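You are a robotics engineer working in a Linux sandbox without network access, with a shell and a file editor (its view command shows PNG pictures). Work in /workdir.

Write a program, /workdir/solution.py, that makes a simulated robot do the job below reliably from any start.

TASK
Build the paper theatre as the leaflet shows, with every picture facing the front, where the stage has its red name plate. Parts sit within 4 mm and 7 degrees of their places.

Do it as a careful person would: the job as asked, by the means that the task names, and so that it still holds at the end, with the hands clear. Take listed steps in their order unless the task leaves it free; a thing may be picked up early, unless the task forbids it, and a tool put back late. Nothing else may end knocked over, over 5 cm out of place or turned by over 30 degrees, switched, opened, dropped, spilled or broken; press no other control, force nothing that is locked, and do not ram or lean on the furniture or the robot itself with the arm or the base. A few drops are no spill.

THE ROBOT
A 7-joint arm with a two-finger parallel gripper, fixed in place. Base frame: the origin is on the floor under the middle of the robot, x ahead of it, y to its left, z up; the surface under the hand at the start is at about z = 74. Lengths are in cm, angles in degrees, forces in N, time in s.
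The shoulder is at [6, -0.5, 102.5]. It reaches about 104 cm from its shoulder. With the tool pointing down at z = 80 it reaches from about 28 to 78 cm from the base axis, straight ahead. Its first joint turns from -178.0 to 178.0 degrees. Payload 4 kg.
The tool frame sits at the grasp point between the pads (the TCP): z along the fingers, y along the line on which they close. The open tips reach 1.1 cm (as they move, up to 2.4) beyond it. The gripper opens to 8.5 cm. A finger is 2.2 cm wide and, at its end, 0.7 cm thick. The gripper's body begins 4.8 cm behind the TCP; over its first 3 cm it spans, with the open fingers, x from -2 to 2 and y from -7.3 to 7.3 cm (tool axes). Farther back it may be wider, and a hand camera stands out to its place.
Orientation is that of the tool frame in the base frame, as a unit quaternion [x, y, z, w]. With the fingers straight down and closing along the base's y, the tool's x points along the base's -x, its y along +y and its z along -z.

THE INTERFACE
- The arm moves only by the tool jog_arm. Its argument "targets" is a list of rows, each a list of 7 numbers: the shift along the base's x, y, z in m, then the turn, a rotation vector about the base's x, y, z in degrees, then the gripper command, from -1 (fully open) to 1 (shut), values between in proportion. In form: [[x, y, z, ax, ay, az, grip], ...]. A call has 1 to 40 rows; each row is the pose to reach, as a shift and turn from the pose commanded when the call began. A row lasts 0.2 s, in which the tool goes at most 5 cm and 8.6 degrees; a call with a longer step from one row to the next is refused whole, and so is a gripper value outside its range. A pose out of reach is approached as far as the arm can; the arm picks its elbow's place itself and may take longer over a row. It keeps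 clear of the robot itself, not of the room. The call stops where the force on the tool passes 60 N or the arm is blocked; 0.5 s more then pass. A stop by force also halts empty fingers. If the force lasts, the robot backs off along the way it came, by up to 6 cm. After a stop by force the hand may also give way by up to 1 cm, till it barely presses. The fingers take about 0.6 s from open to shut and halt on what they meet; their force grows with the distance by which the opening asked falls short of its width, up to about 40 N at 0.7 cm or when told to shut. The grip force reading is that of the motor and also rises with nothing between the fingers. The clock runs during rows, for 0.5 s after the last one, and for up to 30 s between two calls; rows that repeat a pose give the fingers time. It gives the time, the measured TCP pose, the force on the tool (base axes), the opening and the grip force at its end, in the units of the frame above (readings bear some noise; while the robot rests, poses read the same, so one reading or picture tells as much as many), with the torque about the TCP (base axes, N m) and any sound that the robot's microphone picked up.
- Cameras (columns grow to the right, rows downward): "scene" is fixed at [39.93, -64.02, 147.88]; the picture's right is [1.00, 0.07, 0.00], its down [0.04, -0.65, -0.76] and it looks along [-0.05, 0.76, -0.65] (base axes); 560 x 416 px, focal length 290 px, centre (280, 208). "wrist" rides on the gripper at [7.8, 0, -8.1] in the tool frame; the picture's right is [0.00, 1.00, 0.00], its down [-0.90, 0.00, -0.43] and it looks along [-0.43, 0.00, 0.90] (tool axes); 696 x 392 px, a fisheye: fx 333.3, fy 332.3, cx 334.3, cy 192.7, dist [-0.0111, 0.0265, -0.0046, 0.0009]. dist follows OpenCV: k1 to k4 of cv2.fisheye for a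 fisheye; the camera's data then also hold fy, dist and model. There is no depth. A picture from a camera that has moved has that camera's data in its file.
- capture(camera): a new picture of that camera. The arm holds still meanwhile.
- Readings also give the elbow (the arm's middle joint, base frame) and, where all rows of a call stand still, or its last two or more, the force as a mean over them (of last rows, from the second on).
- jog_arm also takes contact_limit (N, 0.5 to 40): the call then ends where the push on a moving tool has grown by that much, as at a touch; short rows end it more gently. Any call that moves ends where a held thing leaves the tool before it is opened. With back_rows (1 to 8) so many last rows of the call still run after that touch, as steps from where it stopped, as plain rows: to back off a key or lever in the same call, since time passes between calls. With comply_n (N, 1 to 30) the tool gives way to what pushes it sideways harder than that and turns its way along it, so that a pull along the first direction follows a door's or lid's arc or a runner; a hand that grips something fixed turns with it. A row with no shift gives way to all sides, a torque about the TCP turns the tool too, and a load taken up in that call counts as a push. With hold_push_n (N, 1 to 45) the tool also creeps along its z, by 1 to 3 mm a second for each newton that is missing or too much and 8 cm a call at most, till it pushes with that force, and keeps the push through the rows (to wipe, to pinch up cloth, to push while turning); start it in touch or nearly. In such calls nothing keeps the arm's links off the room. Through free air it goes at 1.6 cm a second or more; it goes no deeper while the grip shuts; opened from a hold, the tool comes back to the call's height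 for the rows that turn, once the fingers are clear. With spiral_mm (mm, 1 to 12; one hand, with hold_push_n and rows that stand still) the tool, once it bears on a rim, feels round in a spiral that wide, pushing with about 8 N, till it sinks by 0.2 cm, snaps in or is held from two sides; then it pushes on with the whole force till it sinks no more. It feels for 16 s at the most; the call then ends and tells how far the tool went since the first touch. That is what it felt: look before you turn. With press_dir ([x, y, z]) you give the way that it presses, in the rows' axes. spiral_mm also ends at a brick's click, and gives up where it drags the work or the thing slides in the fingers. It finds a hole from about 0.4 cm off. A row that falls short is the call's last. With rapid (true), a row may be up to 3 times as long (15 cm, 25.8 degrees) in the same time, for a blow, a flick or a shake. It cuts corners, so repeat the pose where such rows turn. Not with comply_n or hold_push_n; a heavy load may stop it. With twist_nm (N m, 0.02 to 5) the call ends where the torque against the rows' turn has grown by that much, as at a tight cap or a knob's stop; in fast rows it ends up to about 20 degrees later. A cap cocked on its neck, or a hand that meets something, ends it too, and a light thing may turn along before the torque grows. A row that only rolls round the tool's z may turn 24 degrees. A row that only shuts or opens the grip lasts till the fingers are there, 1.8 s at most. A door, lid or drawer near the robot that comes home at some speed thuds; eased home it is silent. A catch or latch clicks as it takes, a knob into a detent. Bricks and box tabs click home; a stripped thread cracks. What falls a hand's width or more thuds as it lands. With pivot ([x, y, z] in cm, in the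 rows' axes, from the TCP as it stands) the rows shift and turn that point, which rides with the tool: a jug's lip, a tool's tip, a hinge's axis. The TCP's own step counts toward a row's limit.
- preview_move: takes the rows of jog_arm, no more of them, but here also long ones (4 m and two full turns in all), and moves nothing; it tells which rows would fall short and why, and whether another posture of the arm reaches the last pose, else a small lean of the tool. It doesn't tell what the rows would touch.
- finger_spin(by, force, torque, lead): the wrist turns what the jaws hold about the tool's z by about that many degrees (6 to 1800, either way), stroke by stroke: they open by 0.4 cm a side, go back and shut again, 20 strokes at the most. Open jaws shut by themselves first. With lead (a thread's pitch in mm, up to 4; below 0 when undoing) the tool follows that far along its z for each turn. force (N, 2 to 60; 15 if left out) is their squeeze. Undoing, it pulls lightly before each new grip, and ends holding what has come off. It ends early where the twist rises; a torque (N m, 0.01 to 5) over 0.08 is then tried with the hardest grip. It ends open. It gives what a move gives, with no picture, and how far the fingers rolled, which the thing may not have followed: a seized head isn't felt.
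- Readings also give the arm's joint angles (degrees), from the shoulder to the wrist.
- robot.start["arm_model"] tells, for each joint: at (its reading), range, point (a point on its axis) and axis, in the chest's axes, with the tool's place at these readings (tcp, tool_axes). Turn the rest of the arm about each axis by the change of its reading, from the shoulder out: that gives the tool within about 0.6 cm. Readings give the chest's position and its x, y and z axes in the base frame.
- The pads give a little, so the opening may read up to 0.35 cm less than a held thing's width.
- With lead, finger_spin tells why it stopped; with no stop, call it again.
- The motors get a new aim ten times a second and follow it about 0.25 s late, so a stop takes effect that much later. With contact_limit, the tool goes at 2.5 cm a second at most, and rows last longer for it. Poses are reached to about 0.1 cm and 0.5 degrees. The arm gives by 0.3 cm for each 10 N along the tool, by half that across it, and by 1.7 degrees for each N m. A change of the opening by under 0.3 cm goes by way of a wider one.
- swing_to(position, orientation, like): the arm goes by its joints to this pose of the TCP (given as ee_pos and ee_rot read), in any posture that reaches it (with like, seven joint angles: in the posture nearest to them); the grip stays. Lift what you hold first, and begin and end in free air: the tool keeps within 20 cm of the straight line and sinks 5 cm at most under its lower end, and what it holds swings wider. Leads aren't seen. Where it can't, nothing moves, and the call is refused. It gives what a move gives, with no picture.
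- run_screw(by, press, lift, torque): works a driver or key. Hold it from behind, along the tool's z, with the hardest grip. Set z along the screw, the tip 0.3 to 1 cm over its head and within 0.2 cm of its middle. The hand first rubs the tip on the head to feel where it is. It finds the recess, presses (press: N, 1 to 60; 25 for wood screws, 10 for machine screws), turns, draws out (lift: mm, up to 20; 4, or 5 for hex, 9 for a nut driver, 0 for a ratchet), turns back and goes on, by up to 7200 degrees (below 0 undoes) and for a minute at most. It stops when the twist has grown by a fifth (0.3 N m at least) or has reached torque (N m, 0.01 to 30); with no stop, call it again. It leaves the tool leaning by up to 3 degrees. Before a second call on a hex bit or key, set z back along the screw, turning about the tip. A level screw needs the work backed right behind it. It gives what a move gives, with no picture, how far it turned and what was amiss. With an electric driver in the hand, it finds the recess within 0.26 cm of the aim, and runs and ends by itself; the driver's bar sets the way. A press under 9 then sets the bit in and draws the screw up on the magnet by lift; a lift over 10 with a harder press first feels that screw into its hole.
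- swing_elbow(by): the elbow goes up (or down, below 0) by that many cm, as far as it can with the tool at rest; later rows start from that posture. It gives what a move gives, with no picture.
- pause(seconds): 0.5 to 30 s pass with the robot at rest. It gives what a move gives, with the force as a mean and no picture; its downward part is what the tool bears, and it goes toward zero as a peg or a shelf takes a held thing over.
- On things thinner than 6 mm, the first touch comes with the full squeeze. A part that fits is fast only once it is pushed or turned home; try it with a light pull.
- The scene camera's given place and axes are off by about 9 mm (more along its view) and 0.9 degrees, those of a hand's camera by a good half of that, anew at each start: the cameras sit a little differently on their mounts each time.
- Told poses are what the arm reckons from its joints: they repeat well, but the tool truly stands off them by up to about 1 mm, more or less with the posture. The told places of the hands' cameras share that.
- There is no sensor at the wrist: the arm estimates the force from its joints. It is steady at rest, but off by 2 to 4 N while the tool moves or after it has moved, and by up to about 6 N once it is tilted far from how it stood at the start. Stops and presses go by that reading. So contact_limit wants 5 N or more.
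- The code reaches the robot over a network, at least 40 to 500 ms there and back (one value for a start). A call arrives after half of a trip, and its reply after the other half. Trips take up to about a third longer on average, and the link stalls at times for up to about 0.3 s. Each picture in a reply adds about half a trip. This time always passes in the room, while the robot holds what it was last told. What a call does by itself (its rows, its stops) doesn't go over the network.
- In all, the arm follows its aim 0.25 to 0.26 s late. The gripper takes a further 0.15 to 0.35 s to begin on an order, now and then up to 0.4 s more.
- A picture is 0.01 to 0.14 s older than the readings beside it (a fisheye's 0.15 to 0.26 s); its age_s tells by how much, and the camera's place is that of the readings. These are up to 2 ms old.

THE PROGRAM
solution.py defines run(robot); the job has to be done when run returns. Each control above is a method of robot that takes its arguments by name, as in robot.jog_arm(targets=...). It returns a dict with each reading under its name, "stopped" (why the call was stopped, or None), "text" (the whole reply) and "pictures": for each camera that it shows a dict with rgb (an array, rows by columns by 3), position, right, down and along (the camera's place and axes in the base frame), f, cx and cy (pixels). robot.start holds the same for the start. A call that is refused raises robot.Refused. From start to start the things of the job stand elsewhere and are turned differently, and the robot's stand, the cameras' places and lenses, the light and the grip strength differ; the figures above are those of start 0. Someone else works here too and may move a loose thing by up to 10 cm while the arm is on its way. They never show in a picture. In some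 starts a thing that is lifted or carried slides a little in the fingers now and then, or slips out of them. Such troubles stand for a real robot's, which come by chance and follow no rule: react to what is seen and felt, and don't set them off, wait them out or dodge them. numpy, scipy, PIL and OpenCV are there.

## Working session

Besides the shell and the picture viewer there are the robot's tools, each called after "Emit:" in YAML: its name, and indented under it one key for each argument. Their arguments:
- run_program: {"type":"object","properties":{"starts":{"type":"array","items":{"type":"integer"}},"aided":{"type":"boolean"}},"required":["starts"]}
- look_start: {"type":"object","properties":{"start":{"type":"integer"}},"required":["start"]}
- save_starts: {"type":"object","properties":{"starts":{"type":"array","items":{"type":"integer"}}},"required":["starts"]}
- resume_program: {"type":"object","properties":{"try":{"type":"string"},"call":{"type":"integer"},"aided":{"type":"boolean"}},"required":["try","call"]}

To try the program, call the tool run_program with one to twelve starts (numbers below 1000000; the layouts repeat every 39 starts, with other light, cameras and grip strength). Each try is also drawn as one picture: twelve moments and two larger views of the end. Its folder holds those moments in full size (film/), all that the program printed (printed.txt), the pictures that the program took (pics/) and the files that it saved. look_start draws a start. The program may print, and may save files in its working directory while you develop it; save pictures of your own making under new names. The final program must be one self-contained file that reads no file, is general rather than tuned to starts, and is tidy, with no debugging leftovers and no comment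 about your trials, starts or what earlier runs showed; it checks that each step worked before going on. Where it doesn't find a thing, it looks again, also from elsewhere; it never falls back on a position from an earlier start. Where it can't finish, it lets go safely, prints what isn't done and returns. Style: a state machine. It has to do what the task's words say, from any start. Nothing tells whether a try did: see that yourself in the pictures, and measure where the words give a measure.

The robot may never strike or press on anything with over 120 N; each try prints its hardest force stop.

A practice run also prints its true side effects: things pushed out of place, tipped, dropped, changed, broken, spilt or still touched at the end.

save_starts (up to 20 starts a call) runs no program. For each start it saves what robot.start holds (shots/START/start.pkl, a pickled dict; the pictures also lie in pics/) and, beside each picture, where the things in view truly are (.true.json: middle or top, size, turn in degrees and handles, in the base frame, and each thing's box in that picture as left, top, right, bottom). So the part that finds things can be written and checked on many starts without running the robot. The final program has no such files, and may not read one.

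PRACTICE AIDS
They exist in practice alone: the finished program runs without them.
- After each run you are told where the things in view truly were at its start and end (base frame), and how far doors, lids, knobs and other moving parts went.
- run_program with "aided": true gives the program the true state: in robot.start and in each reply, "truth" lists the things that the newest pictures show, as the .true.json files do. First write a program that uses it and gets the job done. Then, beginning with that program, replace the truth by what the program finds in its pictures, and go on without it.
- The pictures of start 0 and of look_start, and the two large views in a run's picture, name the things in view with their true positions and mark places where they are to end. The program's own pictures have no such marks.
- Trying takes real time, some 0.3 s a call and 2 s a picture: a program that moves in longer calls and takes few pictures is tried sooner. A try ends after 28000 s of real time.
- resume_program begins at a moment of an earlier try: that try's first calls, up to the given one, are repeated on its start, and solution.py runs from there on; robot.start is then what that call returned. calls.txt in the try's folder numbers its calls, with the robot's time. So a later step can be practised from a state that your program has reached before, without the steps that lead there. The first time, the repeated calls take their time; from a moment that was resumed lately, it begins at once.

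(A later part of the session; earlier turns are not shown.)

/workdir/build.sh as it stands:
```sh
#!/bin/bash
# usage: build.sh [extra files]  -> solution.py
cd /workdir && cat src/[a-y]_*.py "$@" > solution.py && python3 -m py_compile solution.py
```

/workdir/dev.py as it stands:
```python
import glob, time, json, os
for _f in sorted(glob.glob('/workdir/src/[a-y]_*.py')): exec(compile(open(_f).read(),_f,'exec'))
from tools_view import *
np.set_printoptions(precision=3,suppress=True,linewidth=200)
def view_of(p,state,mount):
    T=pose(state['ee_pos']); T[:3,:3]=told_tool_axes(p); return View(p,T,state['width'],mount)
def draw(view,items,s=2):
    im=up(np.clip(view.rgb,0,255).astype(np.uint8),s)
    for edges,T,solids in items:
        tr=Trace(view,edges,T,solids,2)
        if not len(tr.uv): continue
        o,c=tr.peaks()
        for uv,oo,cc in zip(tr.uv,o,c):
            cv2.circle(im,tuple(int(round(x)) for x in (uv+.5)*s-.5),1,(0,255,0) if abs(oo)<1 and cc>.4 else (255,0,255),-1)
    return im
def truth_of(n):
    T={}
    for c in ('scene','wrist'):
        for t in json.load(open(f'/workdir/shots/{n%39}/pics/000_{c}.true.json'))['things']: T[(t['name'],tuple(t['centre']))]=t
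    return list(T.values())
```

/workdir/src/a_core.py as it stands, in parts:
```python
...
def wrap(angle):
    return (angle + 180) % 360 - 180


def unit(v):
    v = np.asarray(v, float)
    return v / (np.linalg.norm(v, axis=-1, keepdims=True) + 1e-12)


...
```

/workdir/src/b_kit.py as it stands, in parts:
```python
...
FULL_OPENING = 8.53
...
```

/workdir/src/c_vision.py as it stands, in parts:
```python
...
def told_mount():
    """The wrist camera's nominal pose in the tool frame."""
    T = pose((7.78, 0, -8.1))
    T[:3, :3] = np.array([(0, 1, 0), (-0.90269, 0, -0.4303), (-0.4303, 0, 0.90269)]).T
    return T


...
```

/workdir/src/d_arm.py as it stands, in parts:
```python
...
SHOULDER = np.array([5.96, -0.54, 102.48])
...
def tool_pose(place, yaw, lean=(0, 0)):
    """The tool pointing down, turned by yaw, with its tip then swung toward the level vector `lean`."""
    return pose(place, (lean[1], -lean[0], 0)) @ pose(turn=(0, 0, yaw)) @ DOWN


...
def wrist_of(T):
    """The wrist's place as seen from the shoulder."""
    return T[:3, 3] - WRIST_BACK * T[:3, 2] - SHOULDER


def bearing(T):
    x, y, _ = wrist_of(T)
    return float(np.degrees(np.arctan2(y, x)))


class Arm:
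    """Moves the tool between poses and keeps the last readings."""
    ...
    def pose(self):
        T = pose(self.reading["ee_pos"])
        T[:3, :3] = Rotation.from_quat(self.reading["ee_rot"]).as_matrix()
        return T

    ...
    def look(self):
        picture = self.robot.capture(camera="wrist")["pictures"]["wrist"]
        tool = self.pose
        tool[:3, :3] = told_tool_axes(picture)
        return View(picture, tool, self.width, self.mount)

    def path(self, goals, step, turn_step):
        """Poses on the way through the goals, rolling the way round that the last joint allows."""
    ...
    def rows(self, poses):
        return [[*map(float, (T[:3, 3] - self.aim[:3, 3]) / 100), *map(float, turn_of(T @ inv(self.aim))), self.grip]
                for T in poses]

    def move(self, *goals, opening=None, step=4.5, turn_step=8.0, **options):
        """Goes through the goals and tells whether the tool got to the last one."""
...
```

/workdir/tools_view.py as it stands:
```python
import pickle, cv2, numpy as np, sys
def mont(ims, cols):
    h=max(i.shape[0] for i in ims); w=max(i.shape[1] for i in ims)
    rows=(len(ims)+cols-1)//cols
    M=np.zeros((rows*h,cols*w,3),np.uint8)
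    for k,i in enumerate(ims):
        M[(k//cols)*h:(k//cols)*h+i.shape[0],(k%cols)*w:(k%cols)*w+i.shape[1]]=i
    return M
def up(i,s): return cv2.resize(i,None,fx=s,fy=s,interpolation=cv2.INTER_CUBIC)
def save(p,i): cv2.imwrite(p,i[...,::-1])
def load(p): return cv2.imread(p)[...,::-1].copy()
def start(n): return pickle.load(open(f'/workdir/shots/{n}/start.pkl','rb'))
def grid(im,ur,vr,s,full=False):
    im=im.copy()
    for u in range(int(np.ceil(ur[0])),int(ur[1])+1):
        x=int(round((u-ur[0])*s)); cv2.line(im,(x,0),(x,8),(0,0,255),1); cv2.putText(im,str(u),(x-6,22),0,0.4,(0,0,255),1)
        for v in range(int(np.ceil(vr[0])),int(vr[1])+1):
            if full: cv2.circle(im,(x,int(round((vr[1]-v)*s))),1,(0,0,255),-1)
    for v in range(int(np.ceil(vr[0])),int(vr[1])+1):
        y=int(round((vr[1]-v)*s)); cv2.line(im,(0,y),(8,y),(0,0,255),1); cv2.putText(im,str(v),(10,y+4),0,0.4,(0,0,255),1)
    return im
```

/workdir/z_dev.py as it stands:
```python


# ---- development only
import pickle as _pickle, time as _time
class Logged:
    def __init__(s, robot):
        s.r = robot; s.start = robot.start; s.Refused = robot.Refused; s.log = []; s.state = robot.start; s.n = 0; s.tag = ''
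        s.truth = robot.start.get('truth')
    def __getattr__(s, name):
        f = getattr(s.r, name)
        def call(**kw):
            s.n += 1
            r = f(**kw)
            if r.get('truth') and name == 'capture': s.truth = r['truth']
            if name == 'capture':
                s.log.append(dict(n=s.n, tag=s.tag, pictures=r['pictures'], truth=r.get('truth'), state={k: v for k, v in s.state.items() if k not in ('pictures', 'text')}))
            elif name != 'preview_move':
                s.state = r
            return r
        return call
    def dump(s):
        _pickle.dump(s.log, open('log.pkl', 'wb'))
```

```bash
cd /workdir && python3 - <<'E'
from dev import *
ims=[]
for n in (1,10):
    L=pickle.load(open(f'runs/010_start{n}/log.pkl','rb'))
    ims+=[r['pictures']['wrist']['rgb'] for r in L]
    for r in L: print([t['name'] for t in r['truth']])
save('v/a.png',mont([ims[i] for i in (0,4,1,5,2,6,3,7)],2))
E
```

```text
['theatre stage', 'fountain figure', 'flower urn figure', 'dancer figure', 'footlight strip', 'garden backdrop', 'tree wing', 'tree wing', 'column wing', 'column wing', 'stage arch', 'roof beam', 'roof beam', 'roof crest', 'scenery board']
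['theatre stage', 'fountain figure', 'armchair figure', 'flower urn figure', 'dancer figure', 'footlight strip', 'garden backdrop', 'tree wing', 'tree wing', 'column wing', 'column wing', 'stage arch', 'roof beam', 'roof beam', 'roof crest', 'scenery board']
['theatre stage', 'fountain figure', 'armchair figure', 'flower urn figure', 'dancer figure', 'footlight strip', 'garden backdrop', 'tree wing', 'tree wing', 'column wing', 'column wing', 'stage arch', 'roof beam', 'roof beam', 'roof crest']
['theatre stage', 'fountain figure', 'armchair figure', 'flower urn figure', 'dancer figure', 'footlight strip', 'garden backdrop', 'tree wing', 'tree wing', 'column wing', 'column wing', 'stage arch', 'roof beam', 'roof beam', 'roof crest']
['theatre stage', 'fountain figure', 'armchair figure', 'flower urn figure', 'dancer figure', 'footlight strip', 'garden backdrop', 'tree wing', 'tree wing', 'column wing', 'column wing', 'stage arch', 'roof beam', 'roof beam', 'roof crest']
['theatre stage', 'fountain figure', 'armchair figure', 'flower urn figure', 'dancer figure', 'footlight strip', 'garden backdrop', 'tree wing', 'tree wing', 'column wing', 'column wing', 'stage arch', 'roof beam', 'roof beam', 'roof crest', 'scenery board']
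['theatre stage', 'fountain figure', 'armchair figure', 'flower urn figure', 'dancer figure', 'footlight strip', 'garden backdrop', 'tree wing', 'tree wing', 'column wing', 'column wing', 'stage arch', 'roof beam', 'roof beam', 'roof crest']
['theatre stage', 'fountain figure', 'armchair figure', 'flower urn figure', 'dancer figure', 'footlight strip', 'garden backdrop', 'tree wing', 'tree wing', 'column wing', 'column wing', 'stage arch', 'roof beam', 'roof beam', 'roof crest']
```

View /workdir/v/a.png

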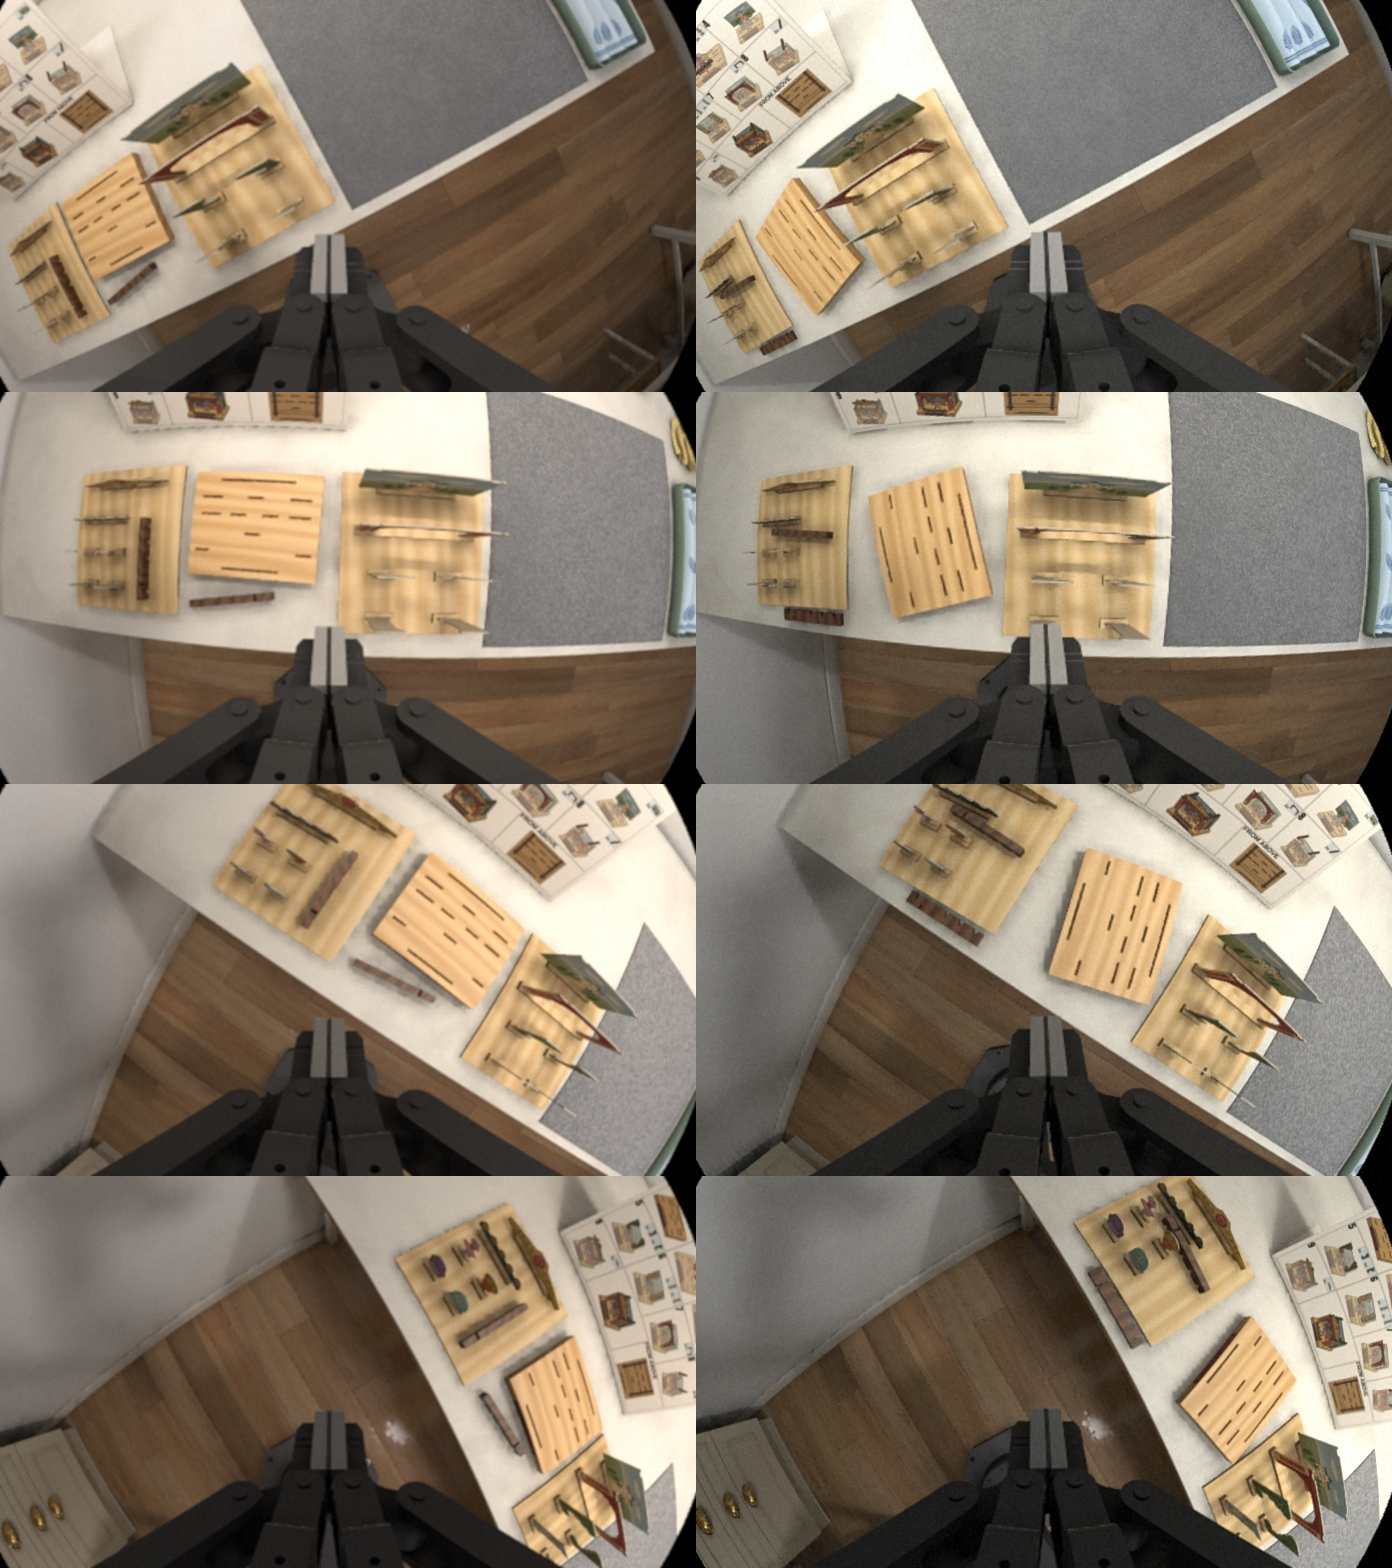

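```bash
cd /workdir && cat > ex2.py <<'E'
def camera_pose(eye, yaw, lean):
    T = tool_pose((0,0,0), yaw, lean)
    T[:3,3] = np.array(eye) - T[:3,:3] @ told_mount()[:3,3]
    return T
def run(robot):
    R = Logged(robot); A = Arm(R); known = {}
    def shot(tag):
        R.tag = tag; A.look()
        for t in R.truth or []: known[t['name'] + (str(round(t['centre'][0]))+str(round(t['centre'][1])) if 'beam' in t['name'] else '')] = t
    up = A.aim.copy(); up[2,3] = 112
    A.move(up, opening=0)
    for az,r,z,lean in ((60,50,126,25),(34,52,126,28),(5,52,126,28),(-22,52,126,28),(6,56,120,65)):
        d = np.array([np.cos(np.radians(az)), np.sin(np.radians(az))])
        T = camera_pose([*(SHOULDER[:2] + r*d), z], az-180, lean*d)
        ok = A.move(T); shot('survey')
    S = known['theatre stage']; c = S['centre'][:2]
    az = bearing(tool_pose([*c,90],0))
    A.move(tool_pose([*c,104], az-180), opening=FULL_OPENING)
    for z,yaws in ((93,(-225,-315,-135,-45)),(84,(-45,-135,-225,-315))):
        if z<90: A.move(opening=1.0)
        for y in yaws:
            ok = A.move(tool_pose([*c,z], az+y)); shot('cal')
    A.move(tool_pose([*c,100], az-270))
    for k,B in list(known.items()):
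        if 'beam' not in k: continue
        c = np.array(B['centre'][:2]); az = bearing(tool_pose([*c,90],0))
        yaw = min((B['yaw']+90, B['yaw']-90), key=lambda y: abs(wrap(y-az+180)))
        d = unit(c-SHOULDER[:2]); lean = 0
        while np.linalg.norm(wrist_of(tool_pose([*c,92],yaw,d*lean)))>72: lean += 2
        T = tool_pose([*c,92],yaw,d*lean); H = T @ pose((0,0,-6)) if lean==0 else tool_pose([*(c-d*6),98],yaw,d*lean)
        if k == [x for x in known if 'beam' in x][0]:
            r = R.preview_move(targets=A.rows(A.path([H,T,pose((40,0,0))@T], 40, 60))); print({k:v for k,v in r.items() if k!='pictures'})
        print(B, lean, A.move(H, T, opening=4), A.reading['joint angles']); shot('beam'); A.move(H)
    R.dump()
E
./build.sh z_dev.py ex2.py
```

```text
(no output)
```

Emit:
run_program:
  starts: [2,4,5,8,15,19,20,22,25,28,35,49]
  aided: true

```text
start 2: the program ran to its end; ended at 70 s after 37 calls; force stops 0; side effects: none; picture: runs/011_start2/film.png
truly, at the start (base frame, cm): theatre stage middle [54.5, 0.3, 75.3], turned 95.0 degrees; fountain figure middle [47.0, 29.2, 78.2], turned -95.0 degrees; armchair figure middle [47.6, 35.5, 78.0], turned -95.0 degrees; flower urn figure middle [53.0, 28.6, 78.0], turned -95.0 degrees; dancer figure middle [53.5, 35.0, 78.7], turned -95.0 degrees; footlight strip middle [59.2, 31.2, 76.7], turned -95.0 degrees; garden backdrop middle [66.1, -26.0, 81.2], turned -90.0 degrees; tree wing middle [52.6, -20.9, 81.0], turned -90.0 degrees; tree wing middle [52.6, -31.1, 81.0], turned -90.0 degrees; column wing middle [45.8, -20.3, 81.0], turned -90.0 degrees; column wing middle [45.8, -31.7, 81.0], turned -90.0 degrees; stage arch middle [59.2, -26.0, 81.2], turned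 -90.0 degrees; roof beam middle [41.5, 35.6, 75.6], turned -166.0 degrees; roof beam middle [71.7, 33.9, 74.6], turned -22.0 degrees; roof crest middle [65.3, 26.5, 77.2], turned -95.0 degrees; scenery board middle [56.0, -26.0, 74.9], turned -90.0 degrees
truly, at the end (base frame, cm): theatre stage middle [54.5, 0.3, 75.3], turned 95.0 degrees; fountain figure middle [47.0, 29.2, 78.2], turned -95.0 degrees; armchair figure middle [47.6, 35.5, 78.0], turned -95.0 degrees; flower urn figure middle [53.0, 28.6, 78.0], turned -95.0 degrees; dancer figure middle [53.5, 35.0, 78.7], turned -95.0 degrees; footlight strip middle [59.2, 31.2, 76.7], turned -95.0 degrees; garden backdrop middle [66.1, -26.0, 81.2], turned -90.0 degrees; tree wing middle [52.6, -20.9, 81.0], turned -90.0 degrees; tree wing middle [52.6, -31.1, 81.0], turned -90.0 degrees; column wing middle [45.8, -20.3, 81.0], turned -90.0 degrees; stage arch middle [59.2, -26.0, 81.2], turned -90.0 degrees; roof beam middle [41.5, 35.6, 75.6], turned -166.0 degrees; roof beam middle [71.7, 33.9, 74.6], turned -22.0 degrees; roof crest middle [65.3, 26.5, 77.2], turned -95.0 degrees; figure board middle [55.4, 27.4, 74.9], turned -95.0 degrees; leaflet middle [85.9, -4.1, 87.3], turned -85.0 degrees
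tre': [54.5, 0.3, 75.3], 'size': [20.8, 16.8, 2.6], 'yaw': 95.0, 'tilt': 0, 'foot_top_z': [74.0, 76.6]}, {'name': 'fountain figure', 'centre': [47.0, 29.2, 78.2], 'size': [4.1, 0.2, 6.9], 'yaw': -95.0, 'tilt': 0, 'foot_top_z': [74.8, 81.7]}, {'name': 'armchair figure', 'centre': [47.6, 35.5, 78.0], 'size': [4.1, 0.2, 6.4], 'yaw': -95.0, 'tilt': 0, 'foot_top_z': [74.8, 81.2]}, {'name': 'flower urn figure', 'centre': [53.0, 28.6, 78.0], 'size': [3.6, 0.2, 6.3], 'yaw': -95.0, 'tilt': 0, 'foot_top_z': [74.8, 81.1]}, {'name': 'dancer figure', 'centre': [53.5, 35.0, 78.7], 'size': [3.6, 0.2, 7.8], 'yaw': -95.0, 'tilt': 0, 'foot_top_z': [74.8, 82.6]}, {'name': 'footlight strip', 'centre': [59.2, 31.2, 76.7], 'size': [13.2, 0.2, 3.8], 'yaw': -95.0, 'tilt': 0, 'foot_top_z': [74.8, 78.5]}, {'name': 'garden backdrop', 'centre': [66.1, -26.0, 81.2], 'size': [19.0, 0.2, 12.8], 'yaw': -90.0, 'tilt': 1, 'foot_top_z': [74.8, 87.5]}, {'name': 'tree wing', 'centre': [52.6, -20.9, 81.0], 'size': [5.2, 0.2, 12.4], 'yaw': -90.0, 'tilt': 0, 'foot_top_z': [74.8, 87.1]}, {'name': 'tree wing', 'centre': [52.6, -31.1, 81.0], 'size': [5.2, 0.2, 12.4], 'yaw': -90.0, 'tilt': 0, 'foot_top_z': [74.8, 87.1]}, {'name': 'column wing', 'centre': [45.8, -20.3, 81.0], 'size': [4.0, 0.2, 12.4], 'yaw': -90.0, 'tilt': 0, 'foot_top_z': [74.8, 87.1]}, {'name': 'column wing', 'centre': [45.8, -31.7, 81.0], 'size': [4.0, 0.2, 12.4], 'yaw': -90.0, 'tilt': 0, 'foot_top_z': [74.8, 87.1]}, {'name': 'stage arch', 'centre': [59.2, -26.0, 81.2], 'size': [19.6, 0.2, 12.8], 'yaw': -90.0, 'tilt': 2, 'foot_top_z': [74.8, 87.5]}, {'name': 'roof beam', 'centre': [41.5, 35.6, 75.6], 'size': [1.2, 14.2, 2.2], 'yaw': -166.0, 'tilt': 11, 'foot_top_z': [74.0, 77.2]}, {'name': 'roof beam', 'centre': [71.7, 33.9, 74.6], 'size': [1.2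, 14.2, 2.2], 'yaw': -22.0, 'tilt': 90, 'foot_top_z': [74.0, 75.2]}, {'name': 'roof crest', 'centre': [65.3, 26.5, 77.2], 'size': [18.8, 0.2, 4.8], 'yaw': -95.0, 'tilt': 0, 'foot_top_z': [74.8, 79.6]}, {'name': 'leaflet', 'centre': [85.9, -4.1, 87.3], 'size': [42.0, 19.3, 26.5], 'yaw': -85.0, 'tilt': 0, 'foot_top_z': [74.0, 100.5]}]}
{'name': 'roof beam', 'centre': [41.5, 35.6, 75.6], 'size': [1.2, 14.2, 2.2], 'yaw': -166.0, 'tilt': 11, 'foot_top_z': [74.0, 77.2]} 0 True [42.8, 32.9, -3.6, 85.5, 2.3, 61.9, 57.1]
{'name': 'roof beam', 'centre': [71.7, 33.9, 74.6], 'size': [1.2, 14.2, 2.2], 'yaw': -22.0, 'tilt': 90, 'foot_top_z': [74.0, 75.2]} 10 True [28.4, 62.0, 6.1, 27.3, -5.8, 81.0, 42.2]

start 4: the program ran to its end; ended at 58 s after 37 calls; force stops 0; side effects: none; picture: runs/011_start4/film.png
truly, at the start (base frame, cm): theatre stage middle [57.5, 14.3, 75.3], turned -159.0 degrees; fountain figure middle [52.5, 41.0, 78.2], turned -90.0 degrees; armchair figure middle [52.5, 47.4, 78.0], turned -90.0 degrees; flower urn figure middle [58.5, 41.1, 78.0], turned -90.0 degrees; footlight strip middle [64.5, 44.2, 76.7], turned -90.0 degrees; garden backdrop middle [71.0, -11.0, 81.2], turned -90.0 degrees; tree wing middle [57.6, -5.9, 81.0], turned -90.0 degrees; tree wing middle [57.6, -16.1, 81.0], turned -90.0 degrees; column wing middle [50.8, -5.3, 81.0], turned -90.0 degrees; column wing middle [50.8, -16.7, 81.0], turned -90.0 degrees; stage arch middle [64.2, -11.0, 81.2], turned -90.0 degrees; roof beam middle [50.4, 31.9, 75.9], turned -79.0 degrees; roof beam middle [58.8, 60.9, 75.1], turned 64.0 degrees; roof crest middle [71.0, 40.0, 77.2], turned -90.0 degrees; figure board middle [61.0, 40.0, 74.9], turned -90.0 degrees
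truly, at the end (base frame, cm): theatre stage middle [57.5, 14.3, 75.3], turned -159.0 degrees; fountain figure middle [52.5, 41.0, 78.2], turned -90.0 degrees; armchair figure middle [52.5, 47.4, 78.0], turned -90.0 degrees; flower urn figure middle [58.5, 41.1, 78.0], turned -90.0 degrees; dancer figure middle [58.5, 47.4, 78.7], turned -90.0 degrees; footlight strip middle [64.5, 44.2, 76.7], turned -90.0 degrees; garden backdrop middle [71.0, -11.0, 81.2], turned -90.0 degrees; tree wing middle [57.6, -5.9, 81.0], turned -90.0 degrees; tree wing middle [57.6, -16.1, 81.0], turned -90.0 degrees; column wing middle [50.8, -5.3, 81.0], turned -90.0 degrees; column wing middle [50.8, -16.7, 81.0], turned -90.0 degrees; stage arch middle [64.2, -11.0, 81.2], turned -90.0 degrees; roof beam middle [50.4, 31.9, 75.9], turned -79.0 degrees; roof beam middle [58.8, 60.9, 75.1], turned 64.0 degrees; roof crest middle [71.0, 40.0, 77.2], turned -90.0 degrees; figure board middle [61.0, 40.0, 74.9], turned -90.0 degrees
ntre': [57.5, 14.3, 75.3], 'size': [20.8, 16.8, 2.6], 'yaw': -159.0, 'tilt': 0, 'foot_top_z': [74.0, 76.6]}, {'name': 'flower urn figure', 'centre': [58.5, 41.1, 78.0], 'size': [3.6, 0.2, 6.3], 'yaw': -90.0, 'tilt': 0, 'foot_top_z': [74.8, 81.1]}, {'name': 'dancer figure', 'centre': [58.5, 47.4, 78.7], 'size': [3.6, 0.2, 7.8], 'yaw': -90.0, 'tilt': 0, 'foot_top_z': [74.8, 82.6]}, {'name': 'footlight strip', 'centre': [64.5, 44.2, 76.7], 'size': [13.2, 0.2, 3.8], 'yaw': -90.0, 'tilt': 0, 'foot_top_z': [74.8, 78.5]}, {'name': 'garden backdrop', 'centre': [71.0, -11.0, 81.2], 'size': [19.0, 0.2, 12.8], 'yaw': -90.0, 'tilt': 1, 'foot_top_z': [74.8, 87.5]}, {'name': 'tree wing', 'centre': [57.6, -5.9, 81.0], 'size': [5.2, 0.2, 12.4], 'yaw': -90.0, 'tilt': 0, 'foot_top_z':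 [74.8, 87.1]}, {'name': 'tree wing', 'centre': [57.6, -16.1, 81.0], 'size': [5.2, 0.2, 12.4], 'yaw': -90.0, 'tilt': 0, 'foot_top_z': [74.8, 87.1]}, {'name': 'column wing', 'centre': [50.8, -5.3, 81.0], 'size': [4.0, 0.2, 12.4], 'yaw': -90.0, 'tilt': 0, 'foot_top_z': [74.8, 87.1]}, {'name': 'column wing', 'centre': [50.8, -16.7, 81.0], 'size': [4.0, 0.2, 12.4], 'yaw': -90.0, 'tilt': 0, 'foot_top_z': [74.8, 87.1]}, {'name': 'stage arch', 'centre': [64.2, -11.0, 81.2], 'size': [19.6, 0.2, 12.8], 'yaw': -90.0, 'tilt': 2, 'foot_top_z': [74.8, 87.5]}, {'name': 'roof beam', 'centre': [50.4, 31.9, 75.9], 'size': [1.2, 14.2, 2.2], 'yaw': -79.0, 'tilt': 0, 'foot_top_z': [74.8, 77.0]}, {'name': 'roof beam', 'centre': [58.8, 60.9, 75.1], 'size': [1.2, 14.2, 2.2], 'yaw': 64.0, 'tilt': 0, 'foot_top_z': [74.0, 76.2]}, {'name': 'roof crest', 'centre': [71.0, 40.0, 77.2], 'size': [18.8, 0.2, 4.8], 'yaw': -90.0, 'tilt': 0, 'foot_top_z': [74.8, 79.6]}, {'name': 'scenery board', 'centre': [61.0, -11.0, 74.9], 'size': [24.0, 26.0, 1.9], 'yaw': -90.0, 'tilt': 0, 'foot_top_z': [74.0, 75.9]}, {'name': 'figure board', 'centre': [61.0, 40.0, 74.9], 'size': [24.0, 26.0, 1.9], 'yaw': -90.0, 'tilt': 0, 'foot_top_z': [74.0, 75.9]}, {'name': 'leaflet', 'centre': [91.2, 10.7, 87.3], 'size': [42.0, 19.3, 26.5], 'yaw': -98.0, 'tilt': 0, 'foot_top_z': [74.0, 100.5]}]}
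{'name': 'roof beam', 'centre': [50.4, 31.9, 75.9], 'size': [1.2, 14.2, 2.2], 'yaw': -79.0, 'tilt': 0, 'foot_top_z': [74.8, 77.0]} 0 True [47.3, 39.0, 21.2, 76.0, -14.2, 67.8, -14.1]
{'name': 'roof beam', 'centre': [58.8, 60.9, 75.1], 'size': [1.2, 14.2, 2.2], 'yaw': 64.0, 'tilt': 0, 'foot_top_z': [74.0, 76.2]} 22 True [54.9, 63.5, 27.0, 29.3, -26.9, 68.1, -67.7]

start 5: the program ran to its end; ended at 72 s after 37 calls; force stops 0; side effects: none; picture: runs/011_start5/film.png
truly, at the start (base frame, cm): theatre stage middle [46.2, -11.0, 75.3], turned 79.0 degrees; fountain figure middle [41.1, 18.1, 78.2], turned -82.0 degrees; armchair figure middle [40.2, 24.4, 78.0], turned -82.0 degrees; flower urn figure middle [47.1, 18.9, 78.0], turned -82.0 degrees; dancer figure middle [46.2, 25.2, 78.7], turned -82.0 degrees; footlight strip middle [52.6, 22.9, 76.7], turned -82.0 degrees; garden backdrop middle [61.1, -36.0, 81.2], turned -90.0 degrees; tree wing middle [47.6, -30.9, 81.0], turned -90.0 degrees; tree wing middle [47.6, -41.1, 81.0], turned -90.0 degrees; column wing middle [40.8, -30.3, 81.0], turned -90.0 degrees; column wing middle [40.8, -41.7, 81.0], turned -90.0 degrees; stage arch middle [54.2, -36.0, 81.2], turned -90.0 degrees; roof beam middle [79.3, 13.5, 75.1], turned -2.0 degrees; roof beam middle [64.4, -11.1, 75.1], turned -175.0 degrees; roof crest middle [59.6, 19.7, 77.2], turned -82.0 degrees; scenery board middle [51.0, -36.0, 74.9], turned -90.0 degrees
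truly, at the end (base frame, cm): theatre stage middle [46.2, -11.0, 75.3], turned 79.0 degrees; fountain figure middle [41.1, 18.1, 78.2], turned -82.0 degrees; armchair figure middle [40.2, 24.4, 78.0], turned -82.0 degrees; flower urn figure middle [47.1, 18.9, 78.0], turned -82.0 degrees; dancer figure middle [46.2, 25.2, 78.7], turned -82.0 degrees; footlight strip middle [52.6, 22.9, 76.7], turned -82.0 degrees; garden backdrop middle [61.1, -36.0, 81.2], turned -90.0 degrees; tree wing middle [47.6, -30.9, 81.0], turned -90.0 degrees; tree wing middle [47.6, -41.1, 81.0], turned -90.0 degrees; column wing middle [40.8, -30.3, 81.0], turned -90.0 degrees; column wing middle [40.8, -41.7, 81.0], turned -90.0 degrees; stage arch middle [54.2, -36.0, 81.2], turned -90.0 degrees; roof beam middle [79.3, 13.5, 75.1], turned -2.0 degrees; roof beam middle [64.4, -11.1, 75.1], turned -175.0 degrees; roof crest middle [59.6, 19.7, 77.2], turned -82.0 degrees; leaflet middle [79.9, -20.3, 87.3], turned -97.0 degrees
: [46.2, -11.0, 75.3], 'size': [20.8, 16.8, 2.6], 'yaw': 79.0, 'tilt': 0, 'foot_top_z': [74.0, 76.6]}, {'name': 'fountain figure', 'centre': [41.1, 18.1, 78.2], 'size': [4.1, 0.2, 6.9], 'yaw': -82.0, 'tilt': 0, 'foot_top_z': [74.8, 81.7]}, {'name': 'armchair figure', 'centre': [40.2, 24.4, 78.0], 'size': [4.1, 0.2, 6.4], 'yaw': -82.0, 'tilt': 0, 'foot_top_z': [74.8, 81.2]}, {'name': 'flower urn figure', 'centre': [47.1, 18.9, 78.0], 'size': [3.6, 0.2, 6.3], 'yaw': -82.0, 'tilt': 0, 'foot_top_z': [74.8, 81.1]}, {'name': 'dancer figure', 'centre': [46.2, 25.2, 78.7], 'size': [3.6, 0.2, 7.8], 'yaw': -82.0, 'tilt': 0, 'foot_top_z': [74.8, 82.6]}, {'name': 'footlight strip', 'centre': [52.6, 22.9, 76.7], 'size': [13.2, 0.2, 3.8], 'yaw': -82.0, 'tilt': 0, 'foot_top_z':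 [74.8, 78.5]}, {'name': 'garden backdrop', 'centre': [61.1, -36.0, 81.2], 'size': [19.0, 0.2, 12.8], 'yaw': -90.0, 'tilt': 1, 'foot_top_z': [74.8, 87.5]}, {'name': 'tree wing', 'centre': [47.6, -30.9, 81.0], 'size': [5.2, 0.2, 12.4], 'yaw': -90.0, 'tilt': 0, 'foot_top_z': [74.8, 87.1]}, {'name': 'tree wing', 'centre': [47.6, -41.1, 81.0], 'size': [5.2, 0.2, 12.4], 'yaw': -90.0, 'tilt': 0, 'foot_top_z': [74.8, 87.1]}, {'name': 'column wing', 'centre': [40.8, -30.3, 81.0], 'size': [4.0, 0.2, 12.4], 'yaw': -90.0, 'tilt': 0, 'foot_top_z': [74.8, 87.1]}, {'name': 'column wing', 'centre': [40.8, -41.7, 81.0], 'size': [4.0, 0.2, 12.4], 'yaw': -90.0, 'tilt': 0, 'foot_top_z': [74.8, 87.1]}, {'name': 'stage arch', 'centre': [54.2, -36.0, 81.2], 'size': [19.6, 0.2, 12.8], 'yaw': -90.0, 'tilt': 2, 'foot_top_z': [74.8, 87.5]}, {'name': 'roof beam', 'centre': [79.3, 13.5, 75.1], 'size': [1.2, 14.2, 2.2], 'yaw': -2.0, 'tilt': 0, 'foot_top_z': [74.0, 76.2]}, {'name': 'roof beam', 'centre': [64.4, -11.1, 75.1], 'size': [1.2, 14.2, 2.2], 'yaw': -175.0, 'tilt': 0, 'foot_top_z': [74.0, 76.2]}, {'name': 'roof crest', 'centre': [59.6, 19.7, 77.2], 'size': [18.8, 0.2, 4.8], 'yaw': -82.0, 'tilt': 0, 'foot_top_z': [74.8, 79.6]}, {'name': 'scenery board', 'centre': [51.0, -36.0, 74.9], 'size': [24.0, 26.0, 1.9], 'yaw': -90.0, 'tilt': 0, 'foot_top_z': [74.0, 75.9]}]}
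{'name': 'roof beam', 'centre': [79.3, 13.5, 75.1], 'size': [1.2, 14.2, 2.2], 'yaw': -2.0, 'tilt': 0, 'foot_top_z': [74.0, 76.2]} 12 True [9.0, 60.9, -5.2, 30.6, 4.5, 76.7, 76.4]
{'name': 'roof beam', 'centre': [64.4, -11.1, 75.1], 'size': [1.2, 14.2, 2.2], 'yaw': -175.0, 'tilt': 0, 'foot_top_z': [74.0, 76.2]} 0 True [2.8, 46.3, 29.8, 64.0, -21.9, 75.0, -60.4]

start 8: the program ran to its end; ended at 55 s after 37 calls; force stops 0; side effects: none; picture: runs/011_start8/film.png
truly, at the start (base frame, cm): theatre stage middle [67.5, 3.4, 75.3], turned -90.0 degrees; fountain figure middle [56.0, 34.3, 78.2], turned -93.0 degrees; armchair figure middle [56.4, 40.7, 78.0], turned -93.0 degrees; flower urn figure middle [62.0, 34.0, 78.0], turned -93.0 degrees; dancer figure middle [62.4, 40.4, 78.7], turned -93.0 degrees; footlight strip middle [68.2, 36.8, 76.7], turned -93.0 degrees; garden backdrop middle [76.1, -21.0, 81.2], turned -90.0 degrees; tree wing middle [62.6, -15.9, 81.0], turned -90.0 degrees; tree wing middle [62.6, -26.1, 81.0], turned -90.0 degrees; column wing middle [55.8, -15.3, 81.0], turned -90.0 degrees; column wing middle [55.8, -26.7, 81.0], turned -90.0 degrees; stage arch middle [69.2, -21.0, 81.2], turned -90.0 degrees; roof beam middle [55.1, 11.1, 75.1], turned 12.0 degrees; roof beam middle [80.1, 34.5, 75.1], turned 175.0 degrees; roof crest middle [74.4, 32.3, 77.2], turned -93.0 degrees; scenery board middle [66.0, -21.0, 74.9], turned -90.0 degrees
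truly, at the end (base frame, cm): theatre stage middle [67.5, 3.4, 75.3], turned -90.0 degrees; fountain figure middle [56.0, 34.3, 78.2], turned -93.0 degrees; armchair figure middle [56.4, 40.7, 78.0], turned -93.0 degrees; flower urn figure middle [62.0, 34.0, 78.0], turned -93.0 degrees; dancer figure middle [62.4, 40.4, 78.7], turned -93.0 degrees; footlight strip middle [68.2, 36.8, 76.7], turned -93.0 degrees; garden backdrop middle [76.1, -21.0, 81.2], turned -90.0 degrees; tree wing middle [62.6, -15.9, 81.0], turned -90.0 degrees; tree wing middle [62.6, -26.1, 81.0], turned -90.0 degrees; column wing middle [55.8, -15.3, 81.0], turned -90.0 degrees; column wing middle [55.8, -26.7, 81.0], turned -90.0 degrees; stage arch middle [69.2, -21.0, 81.2], turned -90.0 degrees; roof beam middle [55.1, 11.1, 75.1], turned 12.0 degrees; roof beam middle [80.1, 34.5, 75.1], turned 175.0 degrees; roof crest middle [74.4, 32.3, 77.2], turned -93.0 degrees; figure board middle [64.5, 32.8, 74.9], turned -93.0 degrees
, 'centre': [67.5, 3.4, 75.3], 'size': [20.8, 16.8, 2.6], 'yaw': -90.0, 'tilt': 0, 'foot_top_z': [74.0, 76.6]}, {'name': 'fountain figure', 'centre': [56.0, 34.3, 78.2], 'size': [4.1, 0.2, 6.9], 'yaw': -93.0, 'tilt': 0, 'foot_top_z': [74.8, 81.7]}, {'name': 'armchair figure', 'centre': [56.4, 40.7, 78.0], 'size': [4.1, 0.2, 6.4], 'yaw': -93.0, 'tilt': 0, 'foot_top_z': [74.8, 81.2]}, {'name': 'flower urn figure', 'centre': [62.0, 34.0, 78.0], 'size': [3.6, 0.2, 6.3], 'yaw': -93.0, 'tilt': 0, 'foot_top_z': [74.8, 81.1]}, {'name': 'footlight strip', 'centre': [68.2, 36.8, 76.7], 'size': [13.2, 0.2, 3.8], 'yaw': -93.0, 'tilt': 0, 'foot_top_z': [74.8, 78.5]}, {'name': 'garden backdrop', 'centre': [76.1, -21.0, 81.2], 'size': [19.0, 0.2, 12.8], 'yaw': -90.0, 'tilt':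 1, 'foot_top_z': [74.8, 87.5]}, {'name': 'tree wing', 'centre': [62.6, -15.9, 81.0], 'size': [5.2, 0.2, 12.4], 'yaw': -90.0, 'tilt': 0, 'foot_top_z': [74.8, 87.1]}, {'name': 'tree wing', 'centre': [62.6, -26.1, 81.0], 'size': [5.2, 0.2, 12.4], 'yaw': -90.0, 'tilt': 0, 'foot_top_z': [74.8, 87.1]}, {'name': 'column wing', 'centre': [55.8, -15.3, 81.0], 'size': [4.0, 0.2, 12.4], 'yaw': -90.0, 'tilt': 0, 'foot_top_z': [74.8, 87.1]}, {'name': 'column wing', 'centre': [55.8, -26.7, 81.0], 'size': [4.0, 0.2, 12.4], 'yaw': -90.0, 'tilt': 0, 'foot_top_z': [74.8, 87.1]}, {'name': 'stage arch', 'centre': [69.2, -21.0, 81.2], 'size': [19.6, 0.2, 12.8], 'yaw': -90.0, 'tilt': 2, 'foot_top_z': [74.8, 87.5]}, {'name': 'roof beam', 'centre': [55.1, 11.1, 75.1], 'size': [1.2, 14.2, 2.2], 'yaw': 12.0, 'tilt': 0, 'foot_top_z': [74.0, 76.2]}, {'name': 'roof beam', 'centre': [80.1, 34.5, 75.1], 'size': [1.2, 14.2, 2.2], 'yaw': 175.0, 'tilt': 0, 'foot_top_z': [74.0, 76.2]}, {'name': 'roof crest', 'centre': [74.4, 32.3, 77.2], 'size': [18.8, 0.2, 4.8], 'yaw': -93.0, 'tilt': 0, 'foot_top_z': [74.8, 79.6]}, {'name': 'leaflet', 'centre': [92.4, 1.8, 87.3], 'size': [42.0, 19.3, 26.5], 'yaw': -93.0, 'tilt': 0, 'foot_top_z': [74.0, 100.5]}, {'name': 'scenery board', 'centre': [66.0, -21.0, 74.9], 'size': [24.0, 26.0, 1.9], 'yaw': -90.0, 'tilt': 0, 'foot_top_z': [74.0, 75.9]}]}
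{'name': 'roof beam', 'centre': [55.1, 11.1, 75.1], 'size': [1.2, 14.2, 2.2], 'yaw': 12.0, 'tilt': 0, 'foot_top_z': [74.0, 76.2]} 0 True [8.6, 33.0, -6.1, 85.4, 3.5, 61.9, 86.6]
{'name': 'roof beam', 'centre': [80.1, 34.5, 75.1], 'size': [1.2, 14.2, 2.2], 'yaw': 175.0, 'tilt': 0, 'foot_top_z': [74.0, 76.2]} 24 True [24.6, 63.7, -0.8, 27.8, 0.6, 64.5, 60.1]

start 15: the program ran to its end; ended at 68 s after 37 calls; force stops 0; side effects: none; picture: runs/011_start15/film.png
truly, at the start (base frame, cm): theatre stage middle [62.1, 4.2, 75.3], turned 4.0 degrees; fountain figure middle [53.0, 33.2, 78.2], turned -89.0 degrees; armchair figure middle [52.9, 39.6, 78.0], turned -89.0 degrees; flower urn figure middle [59.0, 33.4, 78.0], turned -89.0 degrees; dancer figure middle [58.9, 39.7, 78.7], turned -89.0 degrees; footlight strip middle [65.0, 36.7, 76.7], turned -89.0 degrees; garden backdrop middle [71.1, -21.0, 81.2], turned -90.0 degrees; tree wing middle [57.6, -15.9, 81.0], turned -90.0 degrees; tree wing middle [57.6, -26.1, 81.0], turned -90.0 degrees; column wing middle [50.8, -15.3, 81.0], turned -90.0 degrees; column wing middle [50.8, -26.7, 81.0], turned -90.0 degrees; stage arch middle [64.2, -21.0, 81.2], turned -90.0 degrees; roof beam middle [46.7, 23.5, 75.1], turned -1.0 degrees; roof beam middle [62.2, 17.6, 74.6], turned -63.0 degrees; roof crest middle [71.6, 32.6, 77.2], turned -89.0 degrees; figure board middle [61.6, 32.4, 74.9], turned -89.0 degrees
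truly, at the end (base frame, cm): theatre stage middle [62.1, 4.2, 75.3], turned 4.0 degrees; fountain figure middle [53.0, 33.2, 78.2], turned -89.0 degrees; armchair figure middle [52.9, 39.6, 78.0], turned -89.0 degrees; flower urn figure middle [59.0, 33.4, 78.0], turned -89.0 degrees; dancer figure middle [58.9, 39.7, 78.7], turned -89.0 degrees; footlight strip middle [65.0, 36.7, 76.7], turned -89.0 degrees; garden backdrop middle [71.1, -21.0, 81.2], turned -90.0 degrees; tree wing middle [57.6, -15.9, 81.0], turned -90.0 degrees; tree wing middle [57.6, -26.1, 81.0], turned -90.0 degrees; column wing middle [50.8, -15.3, 81.0], turned -90.0 degrees; column wing middle [50.8, -26.7, 81.0], turned -90.0 degrees; stage arch middle [64.2, -21.0, 81.2], turned -90.0 degrees; roof beam middle [46.7, 23.5, 75.1], turned -1.0 degrees; roof beam middle [62.2, 17.6, 74.6], turned -63.0 degrees; roof crest middle [71.6, 32.6, 77.2], turned -89.0 degrees; figure board middle [61.6, 32.4, 74.9], turned -89.0 degrees
, 'centre': [62.1, 4.2, 75.3], 'size': [20.8, 16.8, 2.6], 'yaw': 4.0, 'tilt': 0, 'foot_top_z': [74.0, 76.6]}, {'name': 'fountain figure', 'centre': [53.0, 33.2, 78.2], 'size': [4.1, 0.2, 6.9], 'yaw': -89.0, 'tilt': 0, 'foot_top_z': [74.8, 81.7]}, {'name': 'armchair figure', 'centre': [52.9, 39.6, 78.0], 'size': [4.1, 0.2, 6.4], 'yaw': -89.0, 'tilt': 0, 'foot_top_z': [74.8, 81.2]}, {'name': 'flower urn figure', 'centre': [59.0, 33.4, 78.0], 'size': [3.6, 0.2, 6.3], 'yaw': -89.0, 'tilt': 0, 'foot_top_z': [74.8, 81.1]}, {'name': 'dancer figure', 'centre': [58.9, 39.7, 78.7], 'size': [3.6, 0.2, 7.8], 'yaw': -89.0, 'tilt': 0, 'foot_top_z': [74.8, 82.6]}, {'name': 'footlight strip', 'centre': [65.0, 36.7, 76.7], 'size': [13.2, 0.2, 3.8], 'yaw': -89.0, 'tilt': 0, 'foot_top_z':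 [74.8, 78.5]}, {'name': 'garden backdrop', 'centre': [71.1, -21.0, 81.2], 'size': [19.0, 0.2, 12.8], 'yaw': -90.0, 'tilt': 1, 'foot_top_z': [74.8, 87.5]}, {'name': 'tree wing', 'centre': [57.6, -15.9, 81.0], 'size': [5.2, 0.2, 12.4], 'yaw': -90.0, 'tilt': 0, 'foot_top_z': [74.8, 87.1]}, {'name': 'tree wing', 'centre': [57.6, -26.1, 81.0], 'size': [5.2, 0.2, 12.4], 'yaw': -90.0, 'tilt': 0, 'foot_top_z': [74.8, 87.1]}, {'name': 'column wing', 'centre': [50.8, -15.3, 81.0], 'size': [4.0, 0.2, 12.4], 'yaw': -90.0, 'tilt': 0, 'foot_top_z': [74.8, 87.1]}, {'name': 'column wing', 'centre': [50.8, -26.7, 81.0], 'size': [4.0, 0.2, 12.4], 'yaw': -90.0, 'tilt': 0, 'foot_top_z': [74.8, 87.1]}, {'name': 'stage arch', 'centre': [64.2, -21.0, 81.2], 'size': [19.6, 0.2, 12.8], 'yaw': -90.0, 'tilt': 2, 'foot_top_z': [74.8, 87.5]}, {'name': 'roof beam', 'centre': [46.7, 23.5, 75.1], 'size': [1.2, 14.2, 2.2], 'yaw': -1.0, 'tilt': 0, 'foot_top_z': [74.0, 76.2]}, {'name': 'roof beam', 'centre': [62.2, 17.6, 74.6], 'size': [1.2, 14.2, 2.2], 'yaw': -63.0, 'tilt': 90, 'foot_top_z': [74.0, 75.2]}, {'name': 'roof crest', 'centre': [71.6, 32.6, 77.2], 'size': [18.8, 0.2, 4.8], 'yaw': -89.0, 'tilt': 0, 'foot_top_z': [74.8, 79.6]}, {'name': 'leaflet', 'centre': [87.6, -0.2, 87.3], 'size': [42.0, 19.3, 26.5], 'yaw': -94.0, 'tilt': 0, 'foot_top_z': [74.0, 100.5]}]}
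{'name': 'roof beam', 'centre': [46.7, 23.5, 75.1], 'size': [1.2, 14.2, 2.2], 'yaw': -1.0, 'tilt': 0, 'foot_top_z': [74.0, 76.2]} 0 True [33.6, 28.6, 5.7, 93.0, -3.2, 58.5, 62.1]
{'name': 'roof beam', 'centre': [62.2, 17.6, 74.6], 'size': [1.2, 14.2, 2.2], 'yaw': -63.0, 'tilt': 90, 'foot_top_z': [74.0, 75.2]} 0 True [26.6, 44.3, 19.8, 65.4, -14.7, 72.6, 19.4]

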